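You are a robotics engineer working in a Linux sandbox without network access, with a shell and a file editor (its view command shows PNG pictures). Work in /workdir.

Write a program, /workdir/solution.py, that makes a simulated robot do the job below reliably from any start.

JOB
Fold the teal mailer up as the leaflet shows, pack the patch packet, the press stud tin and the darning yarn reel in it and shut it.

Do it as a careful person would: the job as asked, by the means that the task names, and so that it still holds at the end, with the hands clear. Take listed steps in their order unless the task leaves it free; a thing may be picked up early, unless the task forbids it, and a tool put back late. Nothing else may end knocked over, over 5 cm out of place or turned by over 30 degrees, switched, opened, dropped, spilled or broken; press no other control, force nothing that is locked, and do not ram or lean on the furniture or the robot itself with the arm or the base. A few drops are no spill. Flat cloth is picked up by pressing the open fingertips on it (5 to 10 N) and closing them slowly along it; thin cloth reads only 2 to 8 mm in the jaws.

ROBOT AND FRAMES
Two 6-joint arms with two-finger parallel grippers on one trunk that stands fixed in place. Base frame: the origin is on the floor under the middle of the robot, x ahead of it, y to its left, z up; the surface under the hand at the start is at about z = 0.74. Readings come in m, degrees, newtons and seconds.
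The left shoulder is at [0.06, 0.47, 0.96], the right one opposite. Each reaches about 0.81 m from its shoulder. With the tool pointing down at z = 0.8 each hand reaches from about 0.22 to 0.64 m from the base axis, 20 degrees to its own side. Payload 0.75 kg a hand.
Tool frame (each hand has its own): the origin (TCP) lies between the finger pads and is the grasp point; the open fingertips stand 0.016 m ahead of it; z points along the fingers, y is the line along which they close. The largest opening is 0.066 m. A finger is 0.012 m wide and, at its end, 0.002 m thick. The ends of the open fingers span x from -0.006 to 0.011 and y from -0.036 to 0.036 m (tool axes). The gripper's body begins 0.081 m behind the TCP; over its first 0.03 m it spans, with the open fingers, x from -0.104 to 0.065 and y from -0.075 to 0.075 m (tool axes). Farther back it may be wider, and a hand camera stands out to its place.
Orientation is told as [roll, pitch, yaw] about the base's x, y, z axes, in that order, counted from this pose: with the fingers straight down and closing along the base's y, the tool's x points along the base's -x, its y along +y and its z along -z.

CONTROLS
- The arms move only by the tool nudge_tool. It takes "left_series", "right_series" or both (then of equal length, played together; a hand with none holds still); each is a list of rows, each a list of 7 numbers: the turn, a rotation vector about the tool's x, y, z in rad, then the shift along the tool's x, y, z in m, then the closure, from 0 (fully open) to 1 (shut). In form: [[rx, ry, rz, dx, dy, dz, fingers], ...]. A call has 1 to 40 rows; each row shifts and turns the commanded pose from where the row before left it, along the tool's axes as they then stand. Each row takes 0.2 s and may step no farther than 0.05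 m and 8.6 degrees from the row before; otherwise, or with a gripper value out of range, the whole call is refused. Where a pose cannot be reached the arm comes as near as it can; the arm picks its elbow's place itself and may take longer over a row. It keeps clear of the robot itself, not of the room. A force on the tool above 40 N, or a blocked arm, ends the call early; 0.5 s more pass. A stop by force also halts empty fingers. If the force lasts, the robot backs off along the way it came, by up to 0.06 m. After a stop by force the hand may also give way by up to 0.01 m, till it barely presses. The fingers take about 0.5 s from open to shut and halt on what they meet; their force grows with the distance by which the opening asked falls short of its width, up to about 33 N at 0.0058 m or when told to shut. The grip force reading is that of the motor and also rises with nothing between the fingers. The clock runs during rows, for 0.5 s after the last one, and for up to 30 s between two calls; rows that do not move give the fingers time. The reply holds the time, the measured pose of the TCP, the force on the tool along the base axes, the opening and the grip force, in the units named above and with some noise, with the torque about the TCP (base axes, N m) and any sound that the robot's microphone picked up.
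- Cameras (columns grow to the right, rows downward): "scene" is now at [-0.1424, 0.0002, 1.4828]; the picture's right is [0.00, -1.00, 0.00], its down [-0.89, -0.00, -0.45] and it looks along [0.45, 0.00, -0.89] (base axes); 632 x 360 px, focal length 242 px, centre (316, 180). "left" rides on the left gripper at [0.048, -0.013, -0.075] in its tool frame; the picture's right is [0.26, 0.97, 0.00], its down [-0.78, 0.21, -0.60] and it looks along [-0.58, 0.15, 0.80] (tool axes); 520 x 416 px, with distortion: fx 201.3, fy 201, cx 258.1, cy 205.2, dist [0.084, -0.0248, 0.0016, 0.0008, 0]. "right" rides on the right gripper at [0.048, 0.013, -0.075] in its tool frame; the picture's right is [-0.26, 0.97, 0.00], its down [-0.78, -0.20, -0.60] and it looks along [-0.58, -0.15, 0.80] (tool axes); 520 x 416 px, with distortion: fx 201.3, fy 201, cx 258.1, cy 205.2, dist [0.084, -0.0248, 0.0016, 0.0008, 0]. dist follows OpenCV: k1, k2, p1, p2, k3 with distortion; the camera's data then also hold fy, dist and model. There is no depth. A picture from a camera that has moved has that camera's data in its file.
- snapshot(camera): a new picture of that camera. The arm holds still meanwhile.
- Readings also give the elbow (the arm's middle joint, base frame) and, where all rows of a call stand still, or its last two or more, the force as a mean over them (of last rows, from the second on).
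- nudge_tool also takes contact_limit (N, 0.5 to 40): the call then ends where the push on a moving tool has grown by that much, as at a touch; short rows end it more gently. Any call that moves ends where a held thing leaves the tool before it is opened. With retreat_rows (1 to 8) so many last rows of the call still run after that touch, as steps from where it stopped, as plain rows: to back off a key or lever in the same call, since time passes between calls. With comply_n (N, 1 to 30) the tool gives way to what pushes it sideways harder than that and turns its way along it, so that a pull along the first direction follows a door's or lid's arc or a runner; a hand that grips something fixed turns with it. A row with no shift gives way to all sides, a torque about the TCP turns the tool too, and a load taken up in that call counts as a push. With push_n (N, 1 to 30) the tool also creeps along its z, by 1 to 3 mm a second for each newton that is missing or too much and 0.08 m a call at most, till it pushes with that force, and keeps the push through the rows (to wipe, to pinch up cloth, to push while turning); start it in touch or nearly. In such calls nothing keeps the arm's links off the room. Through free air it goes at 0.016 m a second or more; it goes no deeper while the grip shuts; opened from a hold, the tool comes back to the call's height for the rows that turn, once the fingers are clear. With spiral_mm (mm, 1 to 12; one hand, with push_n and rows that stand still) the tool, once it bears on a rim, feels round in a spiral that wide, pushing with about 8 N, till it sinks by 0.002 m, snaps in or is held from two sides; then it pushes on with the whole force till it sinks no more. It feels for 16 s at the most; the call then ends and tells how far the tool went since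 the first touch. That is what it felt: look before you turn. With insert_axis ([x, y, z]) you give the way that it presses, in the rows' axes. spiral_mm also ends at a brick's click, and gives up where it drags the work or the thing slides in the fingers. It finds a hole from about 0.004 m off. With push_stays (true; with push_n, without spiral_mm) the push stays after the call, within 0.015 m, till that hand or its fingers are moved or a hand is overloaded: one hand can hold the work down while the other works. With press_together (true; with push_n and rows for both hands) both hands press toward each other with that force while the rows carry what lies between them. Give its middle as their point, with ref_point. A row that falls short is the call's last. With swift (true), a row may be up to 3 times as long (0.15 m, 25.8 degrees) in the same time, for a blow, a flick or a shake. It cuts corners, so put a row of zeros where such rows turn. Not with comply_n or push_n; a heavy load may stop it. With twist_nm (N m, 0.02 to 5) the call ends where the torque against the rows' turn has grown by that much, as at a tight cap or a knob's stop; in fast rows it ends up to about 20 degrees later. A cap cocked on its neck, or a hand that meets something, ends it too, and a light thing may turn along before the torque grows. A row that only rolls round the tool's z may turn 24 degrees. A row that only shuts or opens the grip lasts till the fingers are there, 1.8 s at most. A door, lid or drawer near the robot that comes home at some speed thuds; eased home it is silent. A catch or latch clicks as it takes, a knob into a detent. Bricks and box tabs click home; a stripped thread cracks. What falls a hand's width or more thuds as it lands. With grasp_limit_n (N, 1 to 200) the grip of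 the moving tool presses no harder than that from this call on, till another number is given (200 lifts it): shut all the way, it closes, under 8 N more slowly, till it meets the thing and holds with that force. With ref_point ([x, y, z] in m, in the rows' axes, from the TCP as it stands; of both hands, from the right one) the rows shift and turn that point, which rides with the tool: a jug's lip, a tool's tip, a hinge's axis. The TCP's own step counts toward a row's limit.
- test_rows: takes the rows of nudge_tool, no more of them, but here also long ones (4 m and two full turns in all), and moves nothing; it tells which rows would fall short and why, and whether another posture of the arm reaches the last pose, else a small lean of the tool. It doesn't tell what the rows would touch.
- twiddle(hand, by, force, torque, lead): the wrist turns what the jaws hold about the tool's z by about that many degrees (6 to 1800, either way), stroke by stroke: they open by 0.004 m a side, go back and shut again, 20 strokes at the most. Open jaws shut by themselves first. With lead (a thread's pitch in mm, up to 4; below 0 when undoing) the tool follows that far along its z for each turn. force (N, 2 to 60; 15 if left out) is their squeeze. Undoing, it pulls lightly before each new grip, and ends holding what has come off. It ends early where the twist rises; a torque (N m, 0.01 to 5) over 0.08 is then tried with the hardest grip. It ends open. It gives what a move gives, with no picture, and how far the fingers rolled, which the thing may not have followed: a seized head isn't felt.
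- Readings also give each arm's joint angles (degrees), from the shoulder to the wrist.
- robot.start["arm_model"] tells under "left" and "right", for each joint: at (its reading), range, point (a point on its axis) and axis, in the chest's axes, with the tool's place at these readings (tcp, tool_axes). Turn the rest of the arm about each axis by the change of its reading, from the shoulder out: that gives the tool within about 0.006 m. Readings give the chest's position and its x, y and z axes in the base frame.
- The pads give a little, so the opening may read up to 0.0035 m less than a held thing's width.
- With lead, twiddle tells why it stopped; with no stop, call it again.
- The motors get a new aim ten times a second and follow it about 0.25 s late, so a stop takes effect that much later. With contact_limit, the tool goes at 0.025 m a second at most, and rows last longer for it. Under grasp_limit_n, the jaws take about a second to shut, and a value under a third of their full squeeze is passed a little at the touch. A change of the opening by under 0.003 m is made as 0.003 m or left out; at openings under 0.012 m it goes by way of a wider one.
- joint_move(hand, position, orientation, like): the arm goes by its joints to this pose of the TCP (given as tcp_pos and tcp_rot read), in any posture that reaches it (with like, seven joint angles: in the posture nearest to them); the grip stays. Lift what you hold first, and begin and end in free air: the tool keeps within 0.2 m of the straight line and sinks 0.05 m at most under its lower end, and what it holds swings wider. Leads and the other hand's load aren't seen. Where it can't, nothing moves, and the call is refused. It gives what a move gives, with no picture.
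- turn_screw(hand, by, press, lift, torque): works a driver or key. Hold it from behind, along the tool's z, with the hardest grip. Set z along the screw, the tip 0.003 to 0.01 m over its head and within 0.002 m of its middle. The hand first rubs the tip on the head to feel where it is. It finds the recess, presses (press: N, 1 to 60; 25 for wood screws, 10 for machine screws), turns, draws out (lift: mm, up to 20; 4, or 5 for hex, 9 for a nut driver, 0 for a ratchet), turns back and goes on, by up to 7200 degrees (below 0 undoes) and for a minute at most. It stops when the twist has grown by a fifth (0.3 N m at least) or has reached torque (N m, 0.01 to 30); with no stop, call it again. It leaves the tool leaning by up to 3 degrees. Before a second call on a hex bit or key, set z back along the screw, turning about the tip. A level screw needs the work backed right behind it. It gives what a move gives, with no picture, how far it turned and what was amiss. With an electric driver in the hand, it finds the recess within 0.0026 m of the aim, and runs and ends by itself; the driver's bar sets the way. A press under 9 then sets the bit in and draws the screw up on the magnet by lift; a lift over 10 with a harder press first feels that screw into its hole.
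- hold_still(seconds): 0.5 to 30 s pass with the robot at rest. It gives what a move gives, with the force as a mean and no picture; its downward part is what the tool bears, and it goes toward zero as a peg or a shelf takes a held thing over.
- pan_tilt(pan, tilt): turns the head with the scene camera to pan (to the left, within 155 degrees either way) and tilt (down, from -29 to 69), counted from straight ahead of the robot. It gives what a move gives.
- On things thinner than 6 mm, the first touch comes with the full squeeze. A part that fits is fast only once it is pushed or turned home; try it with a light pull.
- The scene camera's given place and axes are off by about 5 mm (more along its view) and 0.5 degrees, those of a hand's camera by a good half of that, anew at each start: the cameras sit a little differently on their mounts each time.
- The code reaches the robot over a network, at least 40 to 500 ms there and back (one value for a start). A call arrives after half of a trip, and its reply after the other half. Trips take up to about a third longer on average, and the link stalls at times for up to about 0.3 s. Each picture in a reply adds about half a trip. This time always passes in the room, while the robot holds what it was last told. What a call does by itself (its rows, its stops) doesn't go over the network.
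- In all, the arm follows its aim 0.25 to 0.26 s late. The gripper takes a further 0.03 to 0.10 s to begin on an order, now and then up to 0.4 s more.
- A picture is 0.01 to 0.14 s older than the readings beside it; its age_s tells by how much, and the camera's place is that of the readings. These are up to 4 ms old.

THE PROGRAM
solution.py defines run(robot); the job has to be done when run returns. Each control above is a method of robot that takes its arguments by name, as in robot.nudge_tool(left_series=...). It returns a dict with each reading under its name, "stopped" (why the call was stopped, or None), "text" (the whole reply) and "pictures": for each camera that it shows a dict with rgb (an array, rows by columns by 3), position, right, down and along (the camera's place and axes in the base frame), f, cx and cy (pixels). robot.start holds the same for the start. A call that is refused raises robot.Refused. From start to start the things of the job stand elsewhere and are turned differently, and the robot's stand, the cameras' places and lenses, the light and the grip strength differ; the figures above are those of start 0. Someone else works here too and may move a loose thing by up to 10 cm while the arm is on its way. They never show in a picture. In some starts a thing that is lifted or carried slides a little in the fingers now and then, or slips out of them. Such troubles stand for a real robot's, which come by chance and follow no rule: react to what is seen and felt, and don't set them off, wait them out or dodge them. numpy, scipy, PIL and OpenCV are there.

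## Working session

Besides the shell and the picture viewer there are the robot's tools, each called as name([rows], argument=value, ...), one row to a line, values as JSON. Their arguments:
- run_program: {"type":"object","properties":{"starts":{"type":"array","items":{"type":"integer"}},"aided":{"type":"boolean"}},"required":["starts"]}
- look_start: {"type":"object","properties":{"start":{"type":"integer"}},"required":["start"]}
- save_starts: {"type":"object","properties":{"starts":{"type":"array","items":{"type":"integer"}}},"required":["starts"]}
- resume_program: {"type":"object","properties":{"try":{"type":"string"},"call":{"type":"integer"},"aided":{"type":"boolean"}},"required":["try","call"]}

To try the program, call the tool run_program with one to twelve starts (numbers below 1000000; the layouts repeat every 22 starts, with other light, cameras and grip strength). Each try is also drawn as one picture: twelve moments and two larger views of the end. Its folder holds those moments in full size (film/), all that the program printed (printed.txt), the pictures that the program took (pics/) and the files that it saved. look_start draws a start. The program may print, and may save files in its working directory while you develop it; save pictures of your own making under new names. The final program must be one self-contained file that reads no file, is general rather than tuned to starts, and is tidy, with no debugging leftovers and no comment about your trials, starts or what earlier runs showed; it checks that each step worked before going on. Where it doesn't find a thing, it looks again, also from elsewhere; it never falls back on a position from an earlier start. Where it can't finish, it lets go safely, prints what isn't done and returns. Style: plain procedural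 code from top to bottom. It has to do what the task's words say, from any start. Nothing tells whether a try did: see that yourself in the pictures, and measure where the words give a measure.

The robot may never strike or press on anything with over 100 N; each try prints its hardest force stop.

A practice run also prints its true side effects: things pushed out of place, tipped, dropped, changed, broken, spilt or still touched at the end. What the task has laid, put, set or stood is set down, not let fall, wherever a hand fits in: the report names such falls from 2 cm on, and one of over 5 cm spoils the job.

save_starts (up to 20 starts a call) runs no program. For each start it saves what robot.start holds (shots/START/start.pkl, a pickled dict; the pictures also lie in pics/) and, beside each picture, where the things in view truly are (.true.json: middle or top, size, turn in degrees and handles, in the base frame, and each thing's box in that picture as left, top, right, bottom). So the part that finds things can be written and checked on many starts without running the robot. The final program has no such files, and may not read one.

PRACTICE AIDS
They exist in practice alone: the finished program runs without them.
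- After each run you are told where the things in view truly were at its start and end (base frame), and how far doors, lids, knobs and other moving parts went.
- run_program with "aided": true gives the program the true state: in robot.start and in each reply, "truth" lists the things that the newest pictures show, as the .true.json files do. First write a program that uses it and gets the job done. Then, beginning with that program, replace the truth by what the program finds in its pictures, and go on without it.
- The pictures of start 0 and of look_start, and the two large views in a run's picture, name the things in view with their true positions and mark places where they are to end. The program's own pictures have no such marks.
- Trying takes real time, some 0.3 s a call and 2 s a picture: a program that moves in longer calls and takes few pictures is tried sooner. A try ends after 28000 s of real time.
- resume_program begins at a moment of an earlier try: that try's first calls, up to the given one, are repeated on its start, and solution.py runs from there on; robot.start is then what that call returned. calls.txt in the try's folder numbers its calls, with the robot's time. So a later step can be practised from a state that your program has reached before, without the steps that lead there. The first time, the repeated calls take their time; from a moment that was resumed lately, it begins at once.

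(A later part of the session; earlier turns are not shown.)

```bash
cd /workdir && cat d2/h_steps.py d2/z_run.py
```

```text
# ---------------------------------------------------------------- gripping the mailer

HOME = 378


def lid_grip(s):
    return "lid", vec(64 * s, 154, MID), tool((s * cos(20), sin(20), 0), (0, -1, 0))


def wall_grip(s, lean=37, x=25):
    return "front", vec(x * s, -76, MID), tool((s * sin(lean), -cos(lean), 0), (s, 0, 0))


def pinch(grips, distance, opening, via=None):
    """Each hand comes to its grip along its fingers, looks from close by and takes the card."""
    move({s: [*(via or {}).get(s, ()), backed(on(*grip), distance, gap=opening, wrist=1)] for s, grip in grips.items()})
    for _ in range(3):
        expected = {s: on(*grip)["p"] for s, grip in grips.items()}
        look(*grips)
        if all(np.linalg.norm(on(*grip)["p"] - expected[s]) < 12 for s, grip in grips.items()):
            break
        move({s: [backed(on(*grip), distance)] for s, grip in grips.items()})
    move({s: [backed(on(*grip), 0.6 * distance), on(*grip)] for s, grip in grips.items()})
    settle(*grips, within=3, tries=1)
    move({s: [dict(gap=0, rows=4), dict(rows=2)] for s in grips})
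    require(all(1 < gap(s) < 5 for s in grips), "the fingers missed the card")
    S["hold"].update(grips)
    S["widths"].update(dict.fromkeys(grips, 2))
    S["fresh"].update(grips)
    look(*grips)


def let_go(hands, distance, opening):
    for s in hands:
        del S["hold"][s], S["widths"][s]
    move({s: [dict(gap=opening, rows=3, push=NO_PUSH), {}, backed(S["aim"][s], distance, gap=opening, push=NO_PUSH)] for s in hands})


def bent(angles, doubt=4):
    S["box"] = dict(S["box"], **angles)
    S["doubt"].update(dict.fromkeys(angles, doubt))


# ---------------------------------------------------------------- front and back walls

EAR_NOTCH, WING_NOTCH = ((155, 71), (145.5, 61)), ((126, 120), (103.5, 115.5))


def slide_to(y):
    """Two fingertips in the blank's notches push it until it lies square in the middle, at this distance."""
    def at(s, point, z, box, **more):
        return on("base", (s * point[0], point[1], z), tool((0.2 * s, -0.2, 1), (s, 1, 0)), box=box, **more)

    place = lambda: vec(*S["box"]["p"][:2], yaw_of(S["box"]))
    missing = lambda: vec(0, y, 0) - place()
    for _ in range(6):
        look()
        if (abs(missing()) < (12, 3.5, 2.2)).all():
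            return
        onward = {s: (at(s, (145, 0), 0, flat_box(0, y))["p"] - at(s, (145, 0), 0, S["box"])["p"]) @ S["box"]["R"][:, 1] for s in HAND}
        landing, seat = ({s: (WING_NOTCH if onward[s] > 0 else EAR_NOTCH)[i] for s in HAND} for i in (0, 1))
        move({s: [at(s, landing[s], 45, S["box"], gap=0, wrist=1)] for s in HAND})
        expected = missing()
        look(LEFT, RIGHT)
        if abs(missing() - expected).max() > 6:
            continue
        ahead = place()
        box = flat_box(*ahead)
        move({s: [at(s, landing[s], 8, box)] for s in HAND})
        settle(LEFT, RIGHT, within=3, tries=1)
        move({s: [at(s, landing[s], 0, box, rows=2), at(s, landing[s], 0, box, rows=2, push=-3.5 * UP), at(s, seat[s], 0, box, rows=3)] for s in HAND})
        for gain in (0.95, 0.8, 0.8, 0.8, 0.8):
            way = [flat_box(*(ahead + u * gain * missing())) for u in np.linspace(0.2, 1, 5)]
            ahead = ahead + gain * missing()
            move({s: [*(at(s, seat[s], 0, box) for box in way), {}] for s in HAND}, step=8)
            lag = np.mean([S["aim"][s]["p"] - tip_pose(s)[0] for s in HAND], 0)
            S["box"] = flat_box(*(ahead - lag * (1, 1, 0)))
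            look(LEFT, RIGHT)
            dev_note("tips", [(S["box"]["R"].T @ (tip_pose(s)[0] - S["box"]["p"])).round(1) for s in HAND], [(tip_pose(s)[0] - S["aim"][s]["p"]).round() for s in HAND])
            if (abs(missing()) < (8, 2, 1.3)).all() or abs(ahead - place()).max() > 30:
                break
        clear = {s: tip_pose(s)[0] + 4 * unit(at(s, landing[s], 0, S["box"])["p"] - at(s, seat[s], 0, S["box"])["p"]) for s in HAND}
        move({s: [dict(p=clear[s], rows=2), dict(p=clear[s] + 6 * UP, rows=2, push=NO_PUSH), dict(p=clear[s] + (60 * s, 0, 110))] for s in HAND})
    require(False, "the mailer does not come to lie square")


def take_by_lid():
    """The right hand presses the front wall down over the table's edge, so the lid rises for the left hand."""
    slide_to(TABLE_EDGE + 68)
    flat = S["box"]
    R = tool((0.3, 0.42, 1), (0, 1, 0))
    press = lambda z, **more: on("base", (35, -103, z), R, box=flat, **more)
    raised = lambda a: tipped(flat, (0, TABLE_EDGE - flat["p"][1], 0), (a, 0, 0))
    ready = backed(on(*lid_grip(LEFT), box=raised(28)), 90, gap=66, wrist=1)
    move({RIGHT: [on("base", (110, 20, 100)), on("base", (60, -40, 100), R, wrist=1), press(25)],
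          LEFT: [on("base", (-150, 60, 150)), ready]})
    settle(RIGHT)
    move({RIGHT: [press(4, rows=3), press(-12, rows=5)]})
    S["box"] = raised(28)
    look(LEFT, others=[raised(a) for a in range(0, 46, 3)])
    require(S["box"]["p"][2] > 22, "the lid did not rise")
    pinch({LEFT: lid_grip(LEFT)}, 70, 66)
    move({RIGHT: [press(10, rows=3), on("base", (45, -95, 50), box=flat), on("base", (130, -60, 190), box=flat), parked(RIGHT)]})


def pitched(y, z, a, x=0, **angles):
    return shaped(p=vec(x, y, z), R=rx(-a), **angles)


def take_by_front():
    """The left hand lifts the blank by its lid and holds the front wall out for the right hand."""
    follow(tipped(pitched(HOME, 0, 0), (0, -110, 0), (22, 0, 0), (-10, -70, 34)), pitched(325, 145, 0, -30), pitched(345, 200, 25, -30))
    bent({name: S["box"][name] for name in ("front", "back", "lid")}, 3)
    grip = wall_grip(RIGHT, 21, 64)
    pinch({RIGHT: grip}, 70, 66, via={RIGHT: [dict(on(*grip), p=vec(170, 250, 320), wrist=1)]})


def raise_walls():
    """The hands on the lid and on the front wall fold the back wall far over, so that it stays upright."""
    follow(pitched(360, 160, 32, -20, front=6, back=50, lid=0), pitched(HOME, 110, 46, front=12, back=120))
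    settle(LEFT, RIGHT, within=3, tries=1)
    follow(pitched(HOME, 110, 46, front=12, back=149))
    dev_peek()
    follow(pitched(HOME, 110, 46, front=12, back=158, lid=-11))
    dev_peek()
    for _ in range(2):
        settle(LEFT, RIGHT, within=2, tries=1)
        dev_peek()
    wait(4)
    dev_peek()
    follow(pitched(HOME, 80, 25, front=40, back=95, lid=0), pitched(HOME, 25, 5, front=80, back=90), pitched(HOME, 6, 0, front=89, back=90))
    settle(LEFT, RIGHT, within=3, tries=2)
    bent({side(s, "back ear"): -5 for s in HAND}, 5)
    look(LEFT, RIGHT)
    for s in HAND:
        note_hold(s)
    follow(shaped(p=vec(0, HOME, 1), R=EYE, front=92, back=90, lid=0))
    let_go([LEFT], 80, 60)
    look(LEFT)
    require(S["box"]["back"] > 78, "the back wall does not stay up")


def square_up():
    """The hand on the front wall stands it upright and sets the mailer down level."""
    level = shaped(p=vec(0, HOME, 1), R=EYE, front=91)
    follow(dict(level, p=vec(0, HOME, 5)), level)
    settle(*S["hold"], within=2.5, tries=1)
    look()


def swap(s):
    """The free hand s takes the front wall and the other lets it go."""
    grip = wall_grip(s)
    pinch({s: grip}, 60, 36, via={s: [backed(on(*grip), 110, wrist=1)]})
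    let_go([-s], 70, 30)
    move({-s: [on("base", (-200 * s, -60, 170))]})
    square_up()


# ---------------------------------------------------------------- ears and side walls

def finger(point, R, opening, other, **more):
    """A goal that puts one fingertip at a point of the mailer, with the second finger toward the side given."""
    half = R[:, 1] * np.sign(R[:, 1] @ other) * opening / 2
    return on("base", vec(*point) + half, R, gap=opening, **more)


def fold_ear(s, wall):
    """Pushes an ear round its crease with one finger and squeezes it toward its wall."""
    f = 1 if wall == "back" else -1
    name = side(s, wall + " ear")
    R = tool((s * sin(61), -0.06 * f, cos(61)), (0, -0.04, -1))
    at = lambda x, y, opening, **more: finger((s * x, f * y, 33), R, opening, (0, f, 0), **more)
    ready = at(122, 80, 40)
    move({s: [dict(ready, p=ready["p"] + vec(70 * s, 0, 45), wrist=1), ready]})
    move({s: [at(124, 56, 40), at(120, 38, 40), at(108, 26, 40), at(92, 20, 40), at(75, 22, 37), at(62, 30, 28), at(58, 42, 14)]}, step=12)
    wait(3.5)
    dev_peek()
    loose = at(66, 25, 35)["p"]
    move({s: [at(66, 25, 35), dict(p=loose + vec(22 * s, 0, 36)), dict(p=loose + vec(110 * s, 0, 55))]})
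    bent({name: 93}, 6)
    look(s, others=[shaped(**{name: a}) for a in range(-20, 75, 10)])
    require(78 < S["box"][name] < 112, "the %s does not stay folded" % name)


def leaning(s, a):
    """Tool axes for the work on a side wall: leaning outward by a, and back from the lid when nearly upright."""
    return ry(s * a) @ rx(np.interp(a, (0, 10, 30), (28, 14, 0))) @ tool((0, 0, 1), (0, -1, 0))


def roll_wall(s):
    """Gets a finger under a side panel, curls it over the ears and squeezes it down inside."""
    level = dict(S["box"])
    rolled = dict(tipped(level, (-93.3 * s, 0, 0), (0, -14 * s, 0)), **{side(-s, "outer"): level[side(-s, "outer")] or 14})
    at = lambda x, z, a, opening, **more: finger((s * x, np.interp(z, (30, 80), (2, -12)), z), leaning(s, a), opening, (s, 0, 0), **more)
    ready, under = at(250, 50, 55, 0, wrist=1), at(185, 38, 55, 0)
    arc = [at(165, 62, 48, 0), at(135, 80, 30, 0), at(102, 84, 10, 20), at(78, 73, 0, 36), at(68, 62, 0, 40), at(63, 45, 0, 42), at(62, 18, 0, 40)]
    move({s: [dict(ready, p=ready["p"] + 60 * UP)]})
    follow(rolled)
    move({s: [ready, under]})
    dev_peek()
    follow(level)
    move({s: arc}, step=12)
    dev_peek()
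    move({s: [at(68, 22, 0, 32, rows=2), at(76, 27, 0, 21, rows=3), at(82, 32, 0, 13, rows=3), at(86.5, 35, 0, 7, rows=3), dict(rows=2)]})
    squeezed = gap(s)
    dev_note("gap", squeezed)
    dev_peek()
    move({s: [at(86.5, 30, 0, 7, rows=4, push=-12 * UP), dict(rows=2)]})
    dev_note("gap", gap(s), tip_pose(s)[0] - S["aim"][s]["p"], S["reply"][HAND[s] + "_ft_force"], S["reply"][HAND[s] + "_grip_force"])
    dev_peek()
    bent({side(s, "outer"): 90, side(s, "top"): 80, side(s, "inner"): 100}, 2)
    move({s: [at(84, 24, 0, 12, rows=3, push=NO_PUSH), at(76, 24, 0, 28, rows=2), at(76, 80, 0, 28), at(85, 85, 20, 0)]})
    look(s)
    require(S["truebox"][side(s, "outer")] > 80, "dev: wall sprang")
    require(5 < squeezed < 12, "the %s inner wall did not come down" % HAND[s])


def lock_wall(s):
    """Presses on the rolled wall's inner ridge until its tabs click into their slots."""
    press = lambda z, **more: on("base", (68 * s, 0, z), leaning(s, 52), gap=0, **more)
    S["heard"] = ""
    move({s: [press(70), press(57, rows=2), press(57, push=-16 * UP, rows=4), dict(rows=2)]})
    dev_peek()
    move({s: [press(60, push=NO_PUSH, rows=2), on("base", (110 * s, 0, 110))]})
    dev_note("click", "click" in S["heard"])
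    bent({side(s, "outer"): 90, side(s, "top"): 84, side(s, "inner"): 95, side(s, "front ear"): 90, side(s, "back ear"): 90}, 0.5)
    bent({"front": 89, "back": 89}, 1.5)
    look(s)


# ---------------------------------------------------------------- the things

PACKER = {PACKET: LEFT, TIN: RIGHT, REEL: RIGHT}
BERTH = {PACKET: (-41, 6), TIN: (38, 19), REEL: (5, -19)}
HAND_SHAPE = np.array([(0, y, z) for y, z in ((36, 0), (-36, 0), (42, -25), (-42, -25), (70, -110), (-70, -110), (0, -200))]
                      + [(-100, 0, -120), (-50, 0, -120), (55, 0, -100)], float)


def grip_of(name):
    """The tool's axes and the fingertips' height for a thing in the tray; the hand leans away from the nearer wall."""
    return rx(19 + 0.42 * BERTH[name][1]) @ tool((0, 0, 1), (0, 1, 0)), SIZE[name][2] / 2 - 2


def radius_of(name):
    return np.hypot(*SIZE[name][:2]) if name == PACKET else SIZE[name][0]


def obstacles_for(name):
    """Points on the mailer's raised parts and on the other things."""
    points = [p0 + RIM[RIM_PANEL == k] @ R0.T for k, (p0, R0) in enumerate(frames(S["box"]).values())]
    for other, thing in S["things"].items():
        if other != name:
            points.append([thing["p"] + rz(a) @ vec(radius_of(other), 0, SIZE[other][2]) for a in range(0, 360, 30)])
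    points = np.vstack(points)
    return points[points[:, 2] > 10]


def ease(s, p, R, obstacles):
    """How far a pose is from the arm's limits and from obstacles."""
    q = postures(s, p, R)[0]
    reach = 605 - np.linalg.norm(p - WRIST * R[:, 2] - shoulder(s))
    hand = p + HAND_SHAPE @ R.T
    room = np.linalg.norm(hand[:, None] - obstacles, axis=2).min(initial=100)
    off_robot = min(np.maximum(hand[:, 1] - 205, hand[:, 2] - 135).min(), np.linalg.norm((hand - shoulder(s))[:, :2], axis=1).min() - 150)
    return min(*(JOINT_HIGH - q), *(q - JOINT_LOW), q[4] - 12, reach / 3, room / 2 - 4, off_robot / 2)


def pick_up(name):
    s, width = PACKER[name], 2 * SIZE[name][1]
    R, z = grip_of(name)
    over = lambda thing, yaw, up, **more: dict(more, p=thing["p"] + (z + up) * UP, R=rz(yaw) @ R)
    for _ in range(5):
        thing, obstacles = find(name), obstacles_for(name)
        yaws = thing["yaw"] + vec(-90, 90) if name == PACKET else np.arange(-165, 181, 15)
        yaw = max(yaws, key=lambda a: min(20, *(ease(s, **over(thing, a, up), obstacles=obstacles) for up in (0, 100))) - abs(a) / 100)
        aslant = dict(p=thing["p"] + rz(yaw) @ vec(0, 55, z + 35))
        move({s: [dict(p=vec(300 * s, thing["p"][1], 150), R=rz(yaw) @ R, gap=66, wrist=1), over(thing, yaw, 90), aslant, {}]})
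        near = thing if dev_dry() else find_in(snap(s), name, thing["p"], (30, 30))
        if near:
            yaw += wrap(near["yaw"] - thing["yaw"], 180) * (name == PACKET)
            move({s: [over(near, yaw, 30), over(near, yaw, 0, rows=3)]})
            settle(s, within=2, tries=1)
            move({s: [dict(gap=0, rows=5), dict(rows=2)]}, grasp_limit_n=10)
            dev_note(name, "gap", round(gap(s), 1), "yaw", yaw)
            dev_peek()
            if dev_dry() or abs(gap(s) + 1.3 - width) < 4:
                S["widths"][s] = width
                return
        move({s: [dict(gap=66, rows=3), *outward(s, 100), parked(s)]}, grasp_limit_n=200)
    require(False, "the %s could not be picked up" % name)


def outward(s, lift):
    """Goals that lift a hand and take it to its side, where it is free to turn."""
    x, y, z = S["aim"][s]["p"]
    return [dict(p=vec(x, y, z + lift)), dict(p=vec(s * max(s * x, 300), y, z + lift))]


def set_down(s, way_in, way_out):
    move({s: [*way_in[:-1], dict(way_in[-1], rows=4), dict(rows=2)]})
    dev_peek()
    move({s: [dict(gap=S["widths"].pop(s) + 6, rows=4), *way_out]}, grasp_limit_n=200)


def in_the_way(p, radius):
    """Whether a thing there would be met by the blank on its way to the table's edge, or by the later work."""
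    if abs(p[0]) < (265 if p[1] < HOME + 90 + radius else 150) + radius:
        return True
    for u in np.linspace(0, 1, 6):
        rim = RIM @ rz(u * yaw_of(S["box"])).T + u * S["box"]["p"] + (1 - u) * vec(0, TABLE_EDGE + 68, 0)
        if np.linalg.norm((rim - p)[:, :2], axis=1).min() < radius + 22:
            return True
    return False


def set_aside(name):
    """Takes a thing, just clear of the table, to the nearest free spot that it can get to in a straight line."""
    s = PACKER[name]
    pick_up(name)
    here, R = S["aim"][s]["p"], S["aim"][s]["R"]
    obstacles = obstacles_for(name)
    spots = sorted((vec(x * s, y, here[2]) for x in range(200, 420, 10) for y in range(280, 600, 10)), key=lambda p: np.linalg.norm(p - here))
    merit = lambda p: min(ease(s, here + u * (p - here), R, obstacles) + 8 * (1 - u) for u in (0.25, 0.5, 0.75, 1))
    apart = lambda p: np.linalg.norm((obstacles - p)[:, :2], axis=1).min(initial=100) > radius_of(name) + 25
    free = [p for p in spots if apart(p) and not in_the_way(p, radius_of(name) + 10)]
    spot = max(free[:60], key=lambda p: min(merit(p), 10) - np.linalg.norm(p - here) / 20)
    set_down(s, [dict(p=here + 10 * UP), dict(p=spot + 10 * UP), dict(p=spot)], [dict(p=spot + 70 * UP), parked(s)])
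    S["things"][name]["p"] = spot * (1, 1, 0)


def make_room():
    for name in PACKER:
        find(name)
    for name in PACKER:
        if in_the_way(S["things"][name]["p"], radius_of(name)):
            set_aside(name)


def pack(name):
    s, (x, y) = PACKER[name], BERTH[name]
    R, z = grip_of(name)
    pick_up(name)
    put = lambda up, dy=0: on("base", (x, y + dy, CARD + z + up), R)
    move({s: [*outward(s, 55), on("base", (290 * s, 0, z + 55), R, wrist=1), on("base", (190 * s, -20, z + 75), R)]})
    look(s)
    set_down(s, [on("base", (170 * s, -20, z + 85), R), put(80, -20), put(25, -3), put(0)], [put(30, -3), put(85, -20), on("base", (290 * s, -20, 140))])
    del S["things"][name]
    look(s)


# ---------------------------------------------------------------- the lid

def crease_wings():
    """Both hands pinch the lid's wings and bend them inward, first together, then each far over."""
    grips = {s: (side(s, "wing"), vec(107 * s, 176, MID), tool((s * cos(65), sin(65), 0), (s, 0, 0))) for s in HAND}
    pinch(grips, 60, 40)
    wings = lambda left, right: shaped(**{"left wing": left, "right wing": right})
    for shape in (wings(55, 55), wings(106, 55), wings(55, 106)):
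        follow(shape, push={s: (-2 * s, 0, 0) for s in HAND})
        wait(2.5)
        dev_peek()
    follow(wings(62, 62))
    let_go(HAND, 50, 16)
    bent({side(s, "wing"): 58 for s in HAND}, 8)
    look(LEFT, RIGHT)


def squeeze_wings():
    """With one finger behind the lid, the other folds each wing nearly flat, so that it stays square."""
    def at(s, angle, opening, d=34, **more):
        point = vec(s * (82.5 + d * cos(angle)), 175, MID + d * sin(angle) - opening / 2)
        return on("lid", point, tool((s * cos(8), sin(8), 0), (0, -1, 0)), gap=opening, **more)

    move({s: [backed(at(s, 50, 54), 45, wrist=1), at(s, 50, 54), at(s, 70, 54, rows=2), at(s, 90, 54, rows=2), at(s, 110, 50, rows=2),
              at(s, 130, 38, rows=2)] for s in HAND})
    dev_peek()
    move({s: [at(s, 145, 24, 36, rows=2), at(s, 160, 14, 36, rows=2)] for s in HAND})
    wait(3.5)
    dev_peek()
    move({s: [at(s, 135, 34, rows=2), at(s, 95, 48, rows=2), backed(at(s, 90, 48), 60)] for s in HAND})
    bent({side(s, "wing"): 95 for s in HAND}, 6)
    look(LEFT, RIGHT)
    require(all(S["box"][side(s, "wing")] > 82 for s in HAND), "the wings do not stay folded")


def backstop(x, y, z, **more):
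    return on("base", (x, y, z), tool((0.72, 0.45, 0.53), (0.2, -0.3, -1)), gap=0, **more)


def crease_tuck():
    """The right hand backs the tray while the left pinches the tuck flap and bends it."""
    move({RIGHT: [backstop(170, 85, 110, wrist=1), backstop(34, 72, 50), backstop(34, 59, 50, rows=2)]})
    grip = "tuck", vec(30, 250, MID), tool((-cos(68), sin(68), 0), (-1, 0, 0))
    pinch({LEFT: grip}, 40, 40, via={LEFT: [on("base", (-170, 40, 220)), backed(on(*grip), 50, gap=40, wrist=1)]})
    follow(shaped(lid=6, tuck=30), shaped(lid=4, tuck=70), shaped(lid=1, tuck=99), push={LEFT: (0, 0, -2)})
    wait(3)
    dev_peek()
    follow(shaped(lid=10, tuck=60))
    let_go([LEFT], 45, 24)
    bent({"tuck": 58, "lid": 8}, 6)
    look(LEFT, RIGHT)


def on_tuck(lid, angle, opening, d=27, **more):
    """A goal with one fingertip on the tuck flap, bent to this angle, and the other behind the lid."""
    R = rx(-14) @ rz(np.interp(lid, (15, 40), (20, -4))) @ tool((0, 1, 0), (-1, 0, 0))
    first = vec(15, 216.4 + d * cos(angle), MID + d * sin(angle))
    return on("lid", first - R[:, 1] * np.sign(R[2, 1]) * opening / 2, R, box=shaped(lid=lid), gap=opening, **more)


def tuck_in():
    """Holds the tuck flap bent inward and swings the lid down until the flap is behind the front wall."""
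    lid, start = S["box"]["lid"], S["box"]["tuck"] - 12
    move({LEFT: [backed(on_tuck(lid, start, 50), 30, wrist=1), on_tuck(lid, start, 50), on_tuck(lid + 3, 75, 50, rows=2),
                 on_tuck(15, 100, 42, rows=3), on_tuck(20, 114, 31, rows=3)]})
    settle(LEFT)
    dev_peek()
    for lids in ((30, 40, 50), (58,), (69,)):
        move({LEFT: [on_tuck(lid, 116, 30, rows=2) for lid in lids]})
        settle(LEFT)
        dev_peek()


def press_lid():
    """Eases the lid on with the outer finger, then presses it home with both."""
    R = rx(38) @ tool((0, 0, 1), (-1, 0, 0))

    def at(lid, r, h, opening, **more):
        outer = on("lid", (15, 111.8 + r, -h), box=shaped(lid=lid))["p"]
        return dict(more, R=R, gap=opening, p=outer + R[:, 1] * np.sign(-R[1, 1]) * opening / 2)

    move({LEFT: [at(70, 90, 0, 50, rows=3), at(80, 90, 0, 50, rows=2), at(80, 90, 25, 50), at(80, 90, 25, 0, rows=3)]})
    dev_peek()
    move({LEFT: [at(80, 92, 0, 0), at(92, 92, 0, 0, rows=4, push=-5 * UP)]})
    wait(4)
    dev_peek()
    move({LEFT: [at(90, 92, 60, 0, push=NO_PUSH), parked(LEFT)], RIGHT: [on("base", (50, 75, 48)), on("base", (190, 80, 110)), parked(RIGHT)]})
    bent({"lid": 90, "tuck": 90, "left wing": 90, "right wing": 90})
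    look(others=[shaped(lid=a) for a in range(0, 85, 6)])
    require(S["box"]["lid"] > 84, "the lid does not stay shut")


# ---------------------------------------------------------------- the job

def get_ready():
    for s in HAND:
        take_over(s)
    move({s: [dict(parked(s), gap=66)] for s in HAND})
    S["reply"] = S["robot"].pan_tilt(pan=0, tilt=52)
    calibrate()


def ears(s):
    fold_ear(s, "back")
    fold_ear(s, "front")


def wall(s):
    roll_wall(s)
    lock_wall(s)


def put_down():
    let_go([RIGHT], 70, 30)
    move({s: [on("base", (220 * s, -40, 150)), parked(s)] for s in HAND})
    look()


STEPS = [("cal", get_ready), ("room", make_room), ("lid", take_by_lid), ("both", take_by_front), ("walls", raise_walls), ("sq1", square_up), ("lears", lambda: ears(LEFT)),
         ("swap1", lambda: swap(LEFT)), ("rears", lambda: ears(RIGHT)), ("sq2", square_up), ("rwall", lambda: wall(RIGHT)), ("swap2", lambda: swap(RIGHT)),
         ("lwall", lambda: wall(LEFT)), ("tray", put_down), ("packet", lambda: pack(PACKET)), ("tin", lambda: pack(TIN)), ("reel", lambda: pack(REEL)),
         ("creased", crease_wings), ("wings", squeeze_wings), ("tuck", crease_tuck), ("entered", tuck_in), ("shut", press_lid)]
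FROM = None


def run(robot):
    begin(robot)
    steps = STEPS
    if FROM:
        resume(robot, *FROM)
        if FROM[0] < "040":
            for s in HAND: take_over(s)
        steps = STEPS[[n for n, _ in STEPS].index(FROM[1]) + 1:]
    try:
        for name, step in steps:
            step()
            mark(name)
    except RuntimeError as trouble:
        print("TROUBLE", name, trouble)
        dev_peek()
        mark("trouble")
    except Exception:
        import traceback
        print(traceback.format_exc())
        mark("crash")
```

```bash
cd /workdir && cat d2/dry.py d2/fake.py d2/vt.py lv.py ed.py call.sh; ls runs
```

```text
# dry run: python3 d2/dry.py  (runs solution.py on a perfect fake robot, prints clearances per move)
import sys, functools, pickle
from scipy.spatial import ConvexHull
dry = True
exec(open(sys.argv[1] if len(sys.argv) > 1 else '/workdir/solution.py').read())
def boxpts(x, y, z): return [(a, b, c) for a in x for b in y for c in z]
def hulls(s, gap):
    g = gap / 2; H = {}
    for t, k in ((1, "f+"), (-1, "f-")):
        H[k] = boxpts((-6, 6), (t * g, t * (g + 2)), (16,)) + boxpts((-22, 24), (t * g, t * (g + 19)), (-47,)) + boxpts((-22, 28), (t * g, t * (g + 23)), (-58,)) + boxpts((-22, 20), (t * g, t * (g + 23)), (-81,))
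    H["rail"] = boxpts((-24, 20), (-75, 75), (-81, -111)); H["motor"] = boxpts((-28, 28), (-32, 32), (-111, -222)); y = 15 * s
    H["cam"] = boxpts((42, 65), (y - 12, y + 12), (-73, -97)) + boxpts((20,), (y - 5, y + 5), (-90, -98))
    H["bump"] = [(x, y, z) for y in (-21, 21) for x, z in ((-63, -114), (-102, -96), (-111, -117), (-73, -140), (-30, -114), (-30, -135))]
    return {k: np.array(v, float) - [0, 0, 16] for k, v in H.items()}
def _samp(P, d=7):
    P = np.array(P, float); out = []
    for a, b in zip(P, np.roll(P, -1, 0)):
        k = max(1, int(np.linalg.norm(b - a) / 4)); out += [a + (b - a) * i / k for i in range(k)]
    out += [(x, y) for x in np.arange(P[:, 0].min() + 2, P[:, 0].max(), d) for y in np.arange(P[:, 1].min() + 2, P[:, 1].max(), d) if cv2.pointPolygonTest(P.astype(np.float32), (x, y), False) > 0]
    return np.c_[np.array(out), np.full(len(out), 1.4)]
SAMP = {k: _samp(v[3]) for k, v in PANELS.items()}
@functools.lru_cache(None)
def planes(s, gap): return {k: np.unique(ConvexHull(v).equations.round(4), axis=0) for k, v in hulls(s, gap).items()}
@functools.lru_cache(None)
def hpts(s, gap):
    o = []
    for v in hulls(s, gap).values():
        for t in ConvexHull(v).simplices:
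            a, b, c = v[t]; o += [a, b, c] + [x * u + y * (1 - u) for u in (.25, .5, .75) for x, y in ((a, b), (b, c), (a, c))]
    return np.unique(np.array(o).round(1), axis=0)
def dist(s, aim, P, parts):
    Q = (P - aim["p"]) @ aim["R"]; best = (999, "", 0)
    for k, E in planes(s, max(3, round(aim["gap"]))).items():
        if k[0] not in parts: continue
        d = (Q @ E[:, :3].T + E[:, 3]).max(1); i = d.argmin()
        if d[i] < best[0]: best = (d[i], k, i)
    return best
FRAMES = []
def dev_check(tracks, shapes):
    n = max(len(t) for t in tracks.values()); W = {}; qs = dict(S["joints"])
    def note(k, v, what=""):
        if k not in W or v < W[k][0]: W[k] = (v, what)
    for i in range(n):
        box = shapes[i] if shapes else S.get("box") or flat_box(0, 350); F = frames(box)
        C = np.vstack([SAMP[k] @ F[k][1].T + F[k][0] for k in PANELS]); N = np.concatenate([[k] * len(SAMP[k]) for k in PANELS])
        aims = {s: tracks[s][min(i, len(tracks[s]) - 1)] if s in tracks else S["aim"][s] for s in HAND}
        pts = {s: hpts(s, max(3, round(a["gap"]))) @ a["R"].T + a["p"] for s, a in aims.items()}
        FRAMES.append((box, aims))
        if shapes: note("boxz", C[:, 2].min() - 1.4, short(N[C[:, 2].argmin()]))
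        note("hands", min(dist(LEFT, aims[LEFT], pts[RIGHT], "frmcb")[0], dist(RIGHT, aims[RIGHT], pts[LEFT], "frmcb")[0]), "@%d" % i)
        for s in tracks:
            h = HAND[s][0].upper(); a = aims[s]; P = pts[s]; body = hpts(s, max(3, round(a["gap"])))[:, 2] < -45
            d, k, j = dist(s, a, C, "rmcb"); note(h + "body", d - 1.4, "%s/%s@%d" % (k, short(N[j]), i))
            m = N != (S["hold"][s][0] if s in S["hold"] else "")
            d, k, j = dist(s, a, C[m], "f"); note(h + "fing", d - 1.4, "%s@%d" % (short(N[m][j]), i))
            note(h + "table", P[body, 2].min()); note(h + "plat", np.maximum(P[:, 1] - 179, P[:, 2] - 95).min())
            q = ik(s, a["p"], a["R"], qs[s]); note(h + "jump", 25 - abs(q - qs[s]).max(), "@%d" % i); qs[s] = q
            mg = np.minimum(JOINT_HIGH - q, q - JOINT_LOW); note(h + "joint", mg.min(), "q%d=%d@%d" % (mg.argmin(), q[mg.argmin()], i)); note(h + "q4", abs(q[4]))
            note(h + "reach", 605 - np.linalg.norm(a["p"] - WRIST * a["R"][:, 2] - shoulder(s)))
    lim = dict(boxz=-1, hands=25, body=18, fing=4, table=25, plat=20, jump=3, joint=8, q4=12, reach=25)
    import inspect; fr = [f for f in inspect.stack() if f.function not in ("dev_check", "move", "follow", "<module>")][0]
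    bad = " ".join("%s=%.0f%s" % (k, v, "(" + w + ")" if w else "") for k, (v, w) in W.items() if v < lim[k if k in lim else k[1:]])
    if bad: print("  f%d-%d %s:%d" % (len(FRAMES) - n, len(FRAMES) - 1, fr.function, fr.lineno), bad)
class Fake:
    class Refused(Exception): pass
    def __init__(self):
        self.start = pickle.load(open('/workdir/shots/6/start.pkl', 'rb')); self.r = dict(self.start)
    def nudge_tool(self, left_series=None, right_series=None, **kw):
        self.r = dict(self.r, t=self.r["t"] + 0.2 * len(left_series or right_series) + 0.8, stopped=None, text="")
        for s in HAND:
            q = S["joints"][s]; p, R = fk(s, q); h = HAND[s]
            self.r[h + "_tcp_pos"] = TO_TABLE.T @ (p - TIP * R[:, 2] + TABLE_Z * UP) / 1000
            self.r[h + "_tcp_rot"] = Rotation.from_matrix(TO_TABLE.T @ R @ np.diag([-1., 1, -1])).as_euler("xyz", degrees=True)
            self.r[h + "_joint angles"] = np.insert(q, 2, 0); self.r[h + "_finger_gap"] = max(S["aim"][s]["gap"], S["widths"].get(s, 2.2)) / 1000
        return self.r
    def joint_move(self, **kw): return self.r
    def pan_tilt(self, **kw): return self.r
    def hold_still(self, seconds): return self.r
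def draw(idx, name='/workdir/v/a.png'):
    rows = []
    for i in idx:
        box, aims = FRAMES[i]; F = frames(box); row = []
        for V in (np.array([[1, 0, 0], [0, -1, 0]]), np.array([[1, 0, 0], [0, 0, -1]]), np.array([[0, 1, 0], [0, 0, -1]])):
            im = np.full((300, 480, 3), 255, np.uint8); f = lambda P: (((P - [0, 375, 0]) @ V.T) * 0.8 + [240, 170 if V[1, 1] else 290]).astype(np.int32)
            for k, v in PANELS.items(): cv2.polylines(im, [f(np.c_[v[3], np.full(len(v[3]), 1.4)] @ F[k][1].T + F[k][0])], True, (120, 120, 0))
            for s, a in aims.items():
                for P in hulls(s, a["gap"]).values(): cv2.polylines(im, [cv2.convexHull(f(P @ a["R"].T + a["p"]))], True, (0, 0, 200) if s > 0 else (200, 0, 0))
            cv2.putText(im, str(i), (3, 15), 0, 0.5, (0, 0, 0)); row.append(im)
        rows.append(np.hstack(row))
    cv2.imwrite(name, np.vstack(rows))
import os
def calibrate(): S["box"] = flat_box(*eval(os.environ.get("B", "20,360,15")))
run(Fake())
pickle.dump(FRAMES, open('/workdir/dev/frames.pkl', 'wb'))
if len(sys.argv) > 2: draw([int(a) for a in sys.argv[2:]])
# python3 d2/fake.py [file]: runs the program on a fake robot whose world is the program's own belief (catches Python errors)
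import sys, os, pickle
src = open(sys.argv[1] if len(sys.argv) > 1 else '/workdir/solution.py').read(); os.makedirs('/tmp/fake', exist_ok=True); os.chdir('/tmp/fake'); open('out.txt', 'w')
exec(src)
ITEM = {PACKET: [vec(-230, 400, 0), 70], TIN: [vec(250, 330, 0), 0], REEL: [vec(221, 505, 0), 0]}
class Fake:
    class Refused(Exception): pass
    def __init__(self):
        self.start = pickle.load(open('/workdir/shots/6/start.pkl', 'rb')); self.start["truth"] = []; self.r = dict(self.start, text=""); self.held = {}
        S["reply"] = self.start; self.mount = {}
        for s in HAND:
            P = self.start["pictures"][HAND[s]]; p, R = pose_read(s)
            self.mount[s] = (R.T @ (to_table(P["position"]) - p), R.T @ TO_TABLE @ np.column_stack([P[k] for k in ("right", "down", "along")]))
    def nudge_tool(self, left_series=None, right_series=None, **kw):
        self.r = dict(self.r, t=self.r["t"] + 0.2 * len(left_series or right_series) + 0.8, stopped=None, text="t: click")
        for s in HAND:
            q = S["joints"][s]; p, R = fk(s, q); h = HAND[s]; g = max(S["aim"][s]["gap"], 2.2)
            if s in self.held and g < 20:
                ITEM[self.held[s]][0] = p * (1, 1, 0)
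            self.held.pop(s, 0)
            for n, (c, _) in ITEM.items():
                if np.linalg.norm((c - p)[:2]) < 8 and g < 20: g = 2 * SIZE[n][1] - 1.3; self.held[s] = n
            self.r[h + "_tcp_pos"] = TO_TABLE.T @ (p - TIP * R[:, 2] + TABLE_Z * UP) / 1000
            self.r[h + "_tcp_rot"] = Rotation.from_matrix(TO_TABLE.T @ R @ np.diag([-1., 1, -1])).as_euler("xyz", degrees=True)
            self.r[h + "_joint angles"] = np.insert(q, 2, 0); self.r[h + "_finger_gap"] = g / 1000
        return self.r
    def joint_move(self, **kw): return self.r
    def pan_tilt(self, **kw): return self.r
    def hold_still(self, seconds): return self.r
    def snapshot(self, camera):
        P = dict(self.start["pictures"][camera]); s = {"scene": 0, "left": -1, "right": 1}[camera]
        if s:
            p, R = fk(s, S["joints"][s]); c, A = p + R @ self.mount[s][0], TO_TABLE.T @ R @ self.mount[s][1]
            P.update(position=TO_TABLE.T @ (c + TABLE_Z * UP) / 1000, right=A[:, 0], down=A[:, 1], along=A[:, 2])
        keep = S["arm"], S["mount"]; S["arm"] = {k: 0 * v for k, v in keep[0].items()}; S["mount"] = {k: 0 * v for k, v in keep[1].items()}
        v = make_view(s, P); S["arm"], S["mount"] = keep; box = S.get("box") if "gauge" in S or S["arm"][1].any() else flat_box(20, 360, 15)
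        wood = vec(200, 160, 110); im = np.zeros(P["rgb"].shape, np.uint8); im[:] = wood; base = np.log(wood + 12)
        def poly(pts, col):
            if ((pts - v["c"]) @ v["R"][:, 2] > 5).all(): cv2.fillPoly(im, [np.clip(8 * project(v, pts), -2e4, 2e4).astype(np.int32)], [float(x) for x in col], cv2.LINE_AA, 3)
        def col(k): b, r, y = TINT[k]; g = b - (r - y) / 3; return np.exp(base + (g + r, g, g - y)) - 12
        for k, (p0, R0) in enumerate(frames(box).values()): poly(p0 + RIM[RIM_PANEL == k] @ R0.T, (40, 120, 120))
        for n, (c, yaw) in ITEM.items():
            l, w, h = SIZE[n]; ring = lambda r, z: np.array([c + (r * cos(a), r * sin(a), z) for a in range(0, 360, 15)])
            rect = lambda y0, y1, z: c + np.array([(-l, y0, z), (l, y0, z), (l, y1, z), (-l, y1, z)]) @ rz(yaw).T
            for z in np.linspace(0, h, 8):
                if n == PACKET: poly(rect(-w, w, z), col("grey"))
                elif n == TIN: poly(ring(w, z), col("red" if z > 11 else "grey"))
                else: poly(ring(15.5 if 2 < z < 27 else w, z), col("yarn" if 2 < z < 27 else "flange"))
            if n == PACKET: poly(rect(-w, w, h), col("paper")); poly(rect(-w, -9.3, h), col("blue"))
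            if n == TIN: poly(ring(21.3, h), col("cream"))
        F = frames(box); back = lambda p: TO_TABLE.T @ (p + TABLE_Z * UP) / 1000
        truth = [dict(name="teal mailer " + k, now=box[n], centre=back(F[n][0] + F[n][1] @ vec(*c, MID))) for k, (n, c) in globals().get("TRUE", {}).items()] + [dict(name=n, centre=back(c), yaw=y, tilt=0) for n, (c, y) in ITEM.items()]
        return dict(pictures={camera: dict(P, rgb=im)}, truth=truth, text="", stopped=None)
def require(good, trouble):
    if not good: print("REQUIRE", trouble)
run(Fake())
os.system("wc -l out.txt; grep -A9 Traceback out.txt; grep -e REQUIRE -e find -e yaw out.txt; tail -n 2 out.txt | cut -c1-200")
import pickle,glob,sys,time
dry=True
for f in ('a_base','b_move','c_dev','e_see','f_find'): exec(open('/workdir/d2/%s.py'%f).read())
S["arm"]={s:np.zeros(12) for s in HAND}
S["mount"]={s:np.zeros(6) for s in (-1,0,1)}
CAM={'scene':0,'left':-1,'right':1}
import json
def rundir(run): return sorted(glob.glob('/workdir/runs/'+run+'*'))[-1]
def load(run): return pickle.load(open(rundir(run)+'/log.pkl','rb'))
def views_of(run,e,L):
    files=sorted((f for f in glob.glob(rundir(run)+'/pics/*.json') if not f.endswith('true.json')),key=lambda f:int(f.split('/')[-1].split('_')[0]))[-L[-1]['count']:]
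    S["arm"],S["mount"]=dict(e['arm']),dict(e['mount']); out=[]
    for sn in e['snaps']:
        f=files[sn['n']]; P=json.load(open(f)); P['rgb']=cv2.imread(f[:-4]+'png')[:,:,::-1]; S["reply"]=sn['reply']; out.append(make_view(sn['s'],P))
    return out
def plain(view,box,model=None,label=''):
    k=4 if view['s']==0 else 2; im=(255*(np.ascontiguousarray(view['rgb'][:,:,::-1])/255.)**0.8).astype(np.uint8); im=cv2.resize(im,None,fx=k,fy=k,interpolation=cv2.INTER_CUBIC)
    if model:
        for n,(p0,R0) in frames(model).items():
            Q=np.c_[PANELS[n][3],np.full(len(PANELS[n][3]),1.4)]@R0.T+p0
            if ((Q-view['c'])@view['R'][:,2]>5).all(): cv2.polylines(im,[((project(view,Q)+.5)*k).astype(np.int32)],True,(0,0,255))
    if view['s']==0:
        c=project(view,box['p']+[0,30,40])*k; im=cv2.getRectSubPix(im,(650,520),(float(c[0]),float(c[1])))
    else: im=im[::-1,::-1]
    im=cv2.resize(np.ascontiguousarray(im),(520,416),interpolation=cv2.INTER_AREA); cv2.putText(im,label,(4,16),0,0.5,(0,255,255),1); return im
def view_of(e):
    S["reply"]=e.get('reply',e); return make_view(CAM[e['cam']],e['pic'])
def overlay(view,box,reach=6,label='',k=None):
    im=np.ascontiguousarray(view['rgb'][:,:,::-1]); im=(255*(im/255.)**0.8).astype(np.uint8); k=k or (4 if view['s']==0 else 1)
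    im=cv2.resize(im,None,fx=k,fy=k,interpolation=cv2.INTER_CUBIC)
    panel,points,pixels,normals,gain=outline_in(view,box); off=teal_ends(view,pixels,normals,np.clip(reach*np.linalg.norm(gain,axis=1),2,50))
    f=lambda p:tuple(int(round(a*16)) for a in (p+0.5)*k-0.5)
    for p,n,o in zip(pixels,normals,off):
        cv2.circle(im,f(p),20,(0,0,255) if np.isfinite(o) else (255,0,255),-1,shift=4)
        if np.isfinite(o): cv2.line(im,f(p),f(p+n*o),(0,255,255),1,shift=4)
    if view['s']==0:
        c=(project(view,box['p']+[0,40,30])*k).astype(int); im=cv2.getRectSubPix(im,(650,520),(float(c[0]),float(c[1])))
    else: im=im[::-1,::-1]
    im=cv2.resize(np.ascontiguousarray(im),(520,416),interpolation=cv2.INTER_AREA); cv2.putText(im,label,(4,16),0,0.5,(0,255,255),1); return im
def sheet(ims,cols=3,sc=1):
    cols=min(cols,len(ims)); ims=list(ims)
    while len(ims)%cols: ims.append(ims[0]*0)
    im=np.vstack([np.hstack(ims[i:i+cols]) for i in range(0,len(ims),cols)]); cv2.imwrite('/workdir/v/a.png',cv2.resize(im,None,fx=sc,fy=sc,interpolation=cv2.INTER_AREA))
# python3 lv.py RUN idx... [c=cols] [s=scale] [o: overlay estimate] [t: overlay truth] -> v/a.png ; idx may be f3 for a film frame
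import sys
exec(open('/workdir/d2/vt.py').read())
a=sys.argv[1:]; L=load(a[0]); cols=3; sc=1.0; ov=None; ims=[]
for x in a[1:]:
    if x.startswith('c='): cols=int(x[2:])
    elif x.startswith('s='): sc=float(x[2:])
    elif x in 'ot': ov={'o':'box','t':'true'}[x]
for x in a[1:]:
    if x[0]=='f': ims.append(cv2.resize(cv2.imread(sorted(glob.glob(rundir(a[0])+'/film/*'))[int(x[1:])]),(520,416)))
    if not x[0].isdigit(): continue
    i,_,j=x.partition('.'); e=L[int(i)]
    for k,v in enumerate(views_of(a[0],e,L)):
        if j and str(k) not in j: continue
        ims.append(plain(v,e['box'],e.get(ov) if ov else None,"%s %s"%(i,e['tag'])))
sheet(ims,cols,sc)
def sub(f, a, b, n=1):
    f = '/workdir/d2/' + f; t = open(f).read(); assert t.count(a) >= 1, (f, a); assert n == 0 or t.count(a) == 1, ("ambiguous", f, a); open(f, 'w').write(t.replace(a, b))
def func(f, name, text):
    import re
    f = '/workdir/d2/' + f; t = open(f).read(); m = re.search(r'^def %s\(.*?(?=^\S|\Z)' % name, t, re.S | re.M); assert m, name
    tail = re.search(r'\n*$', m[0])[0]; open(f, 'w').write(t[:m.start()] + text.strip('\n') + tail + t[m.end():])
# usage: sh call.sh RUN mark -> call number
d=$(ls -d runs/$1* | tail -1); t=$(grep "MARK $2 " $d/out.txt | tail -1 | awk '{print $5}'); awk -v t=$t '$2<=t+0.05 && $4!="snapshot"{n=$1} END{print n}' $d/calls.txt
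002_start1
003_start6
004_start6
004_start9
005_start6
006_start6
007_start6
008_start6
009_start6
010_start6
010_start9
011_start6
012_start6
013_start6
014_start6
015_start6
016_start6
017_start6
018_start6
019_start6
020_start6
021_start6
022_start6
023_start6
024_start6
025_start6
026_start6
027_start6
028_start6
029_start6
030_start6
031_start6
032_start6
033_start6
034_start6
035_start0
035_start13
035_start17
035_start6
036_start0
036_start13
036_start4
036_start6
037_start13
037_start4
037_start6
038_start13
038_start4
038_start6
039_start13
039_start4
039_start6
040_start6
041_start6
042_start13
042_start4
042_start6
043_start13
043_start4
043_start6
```

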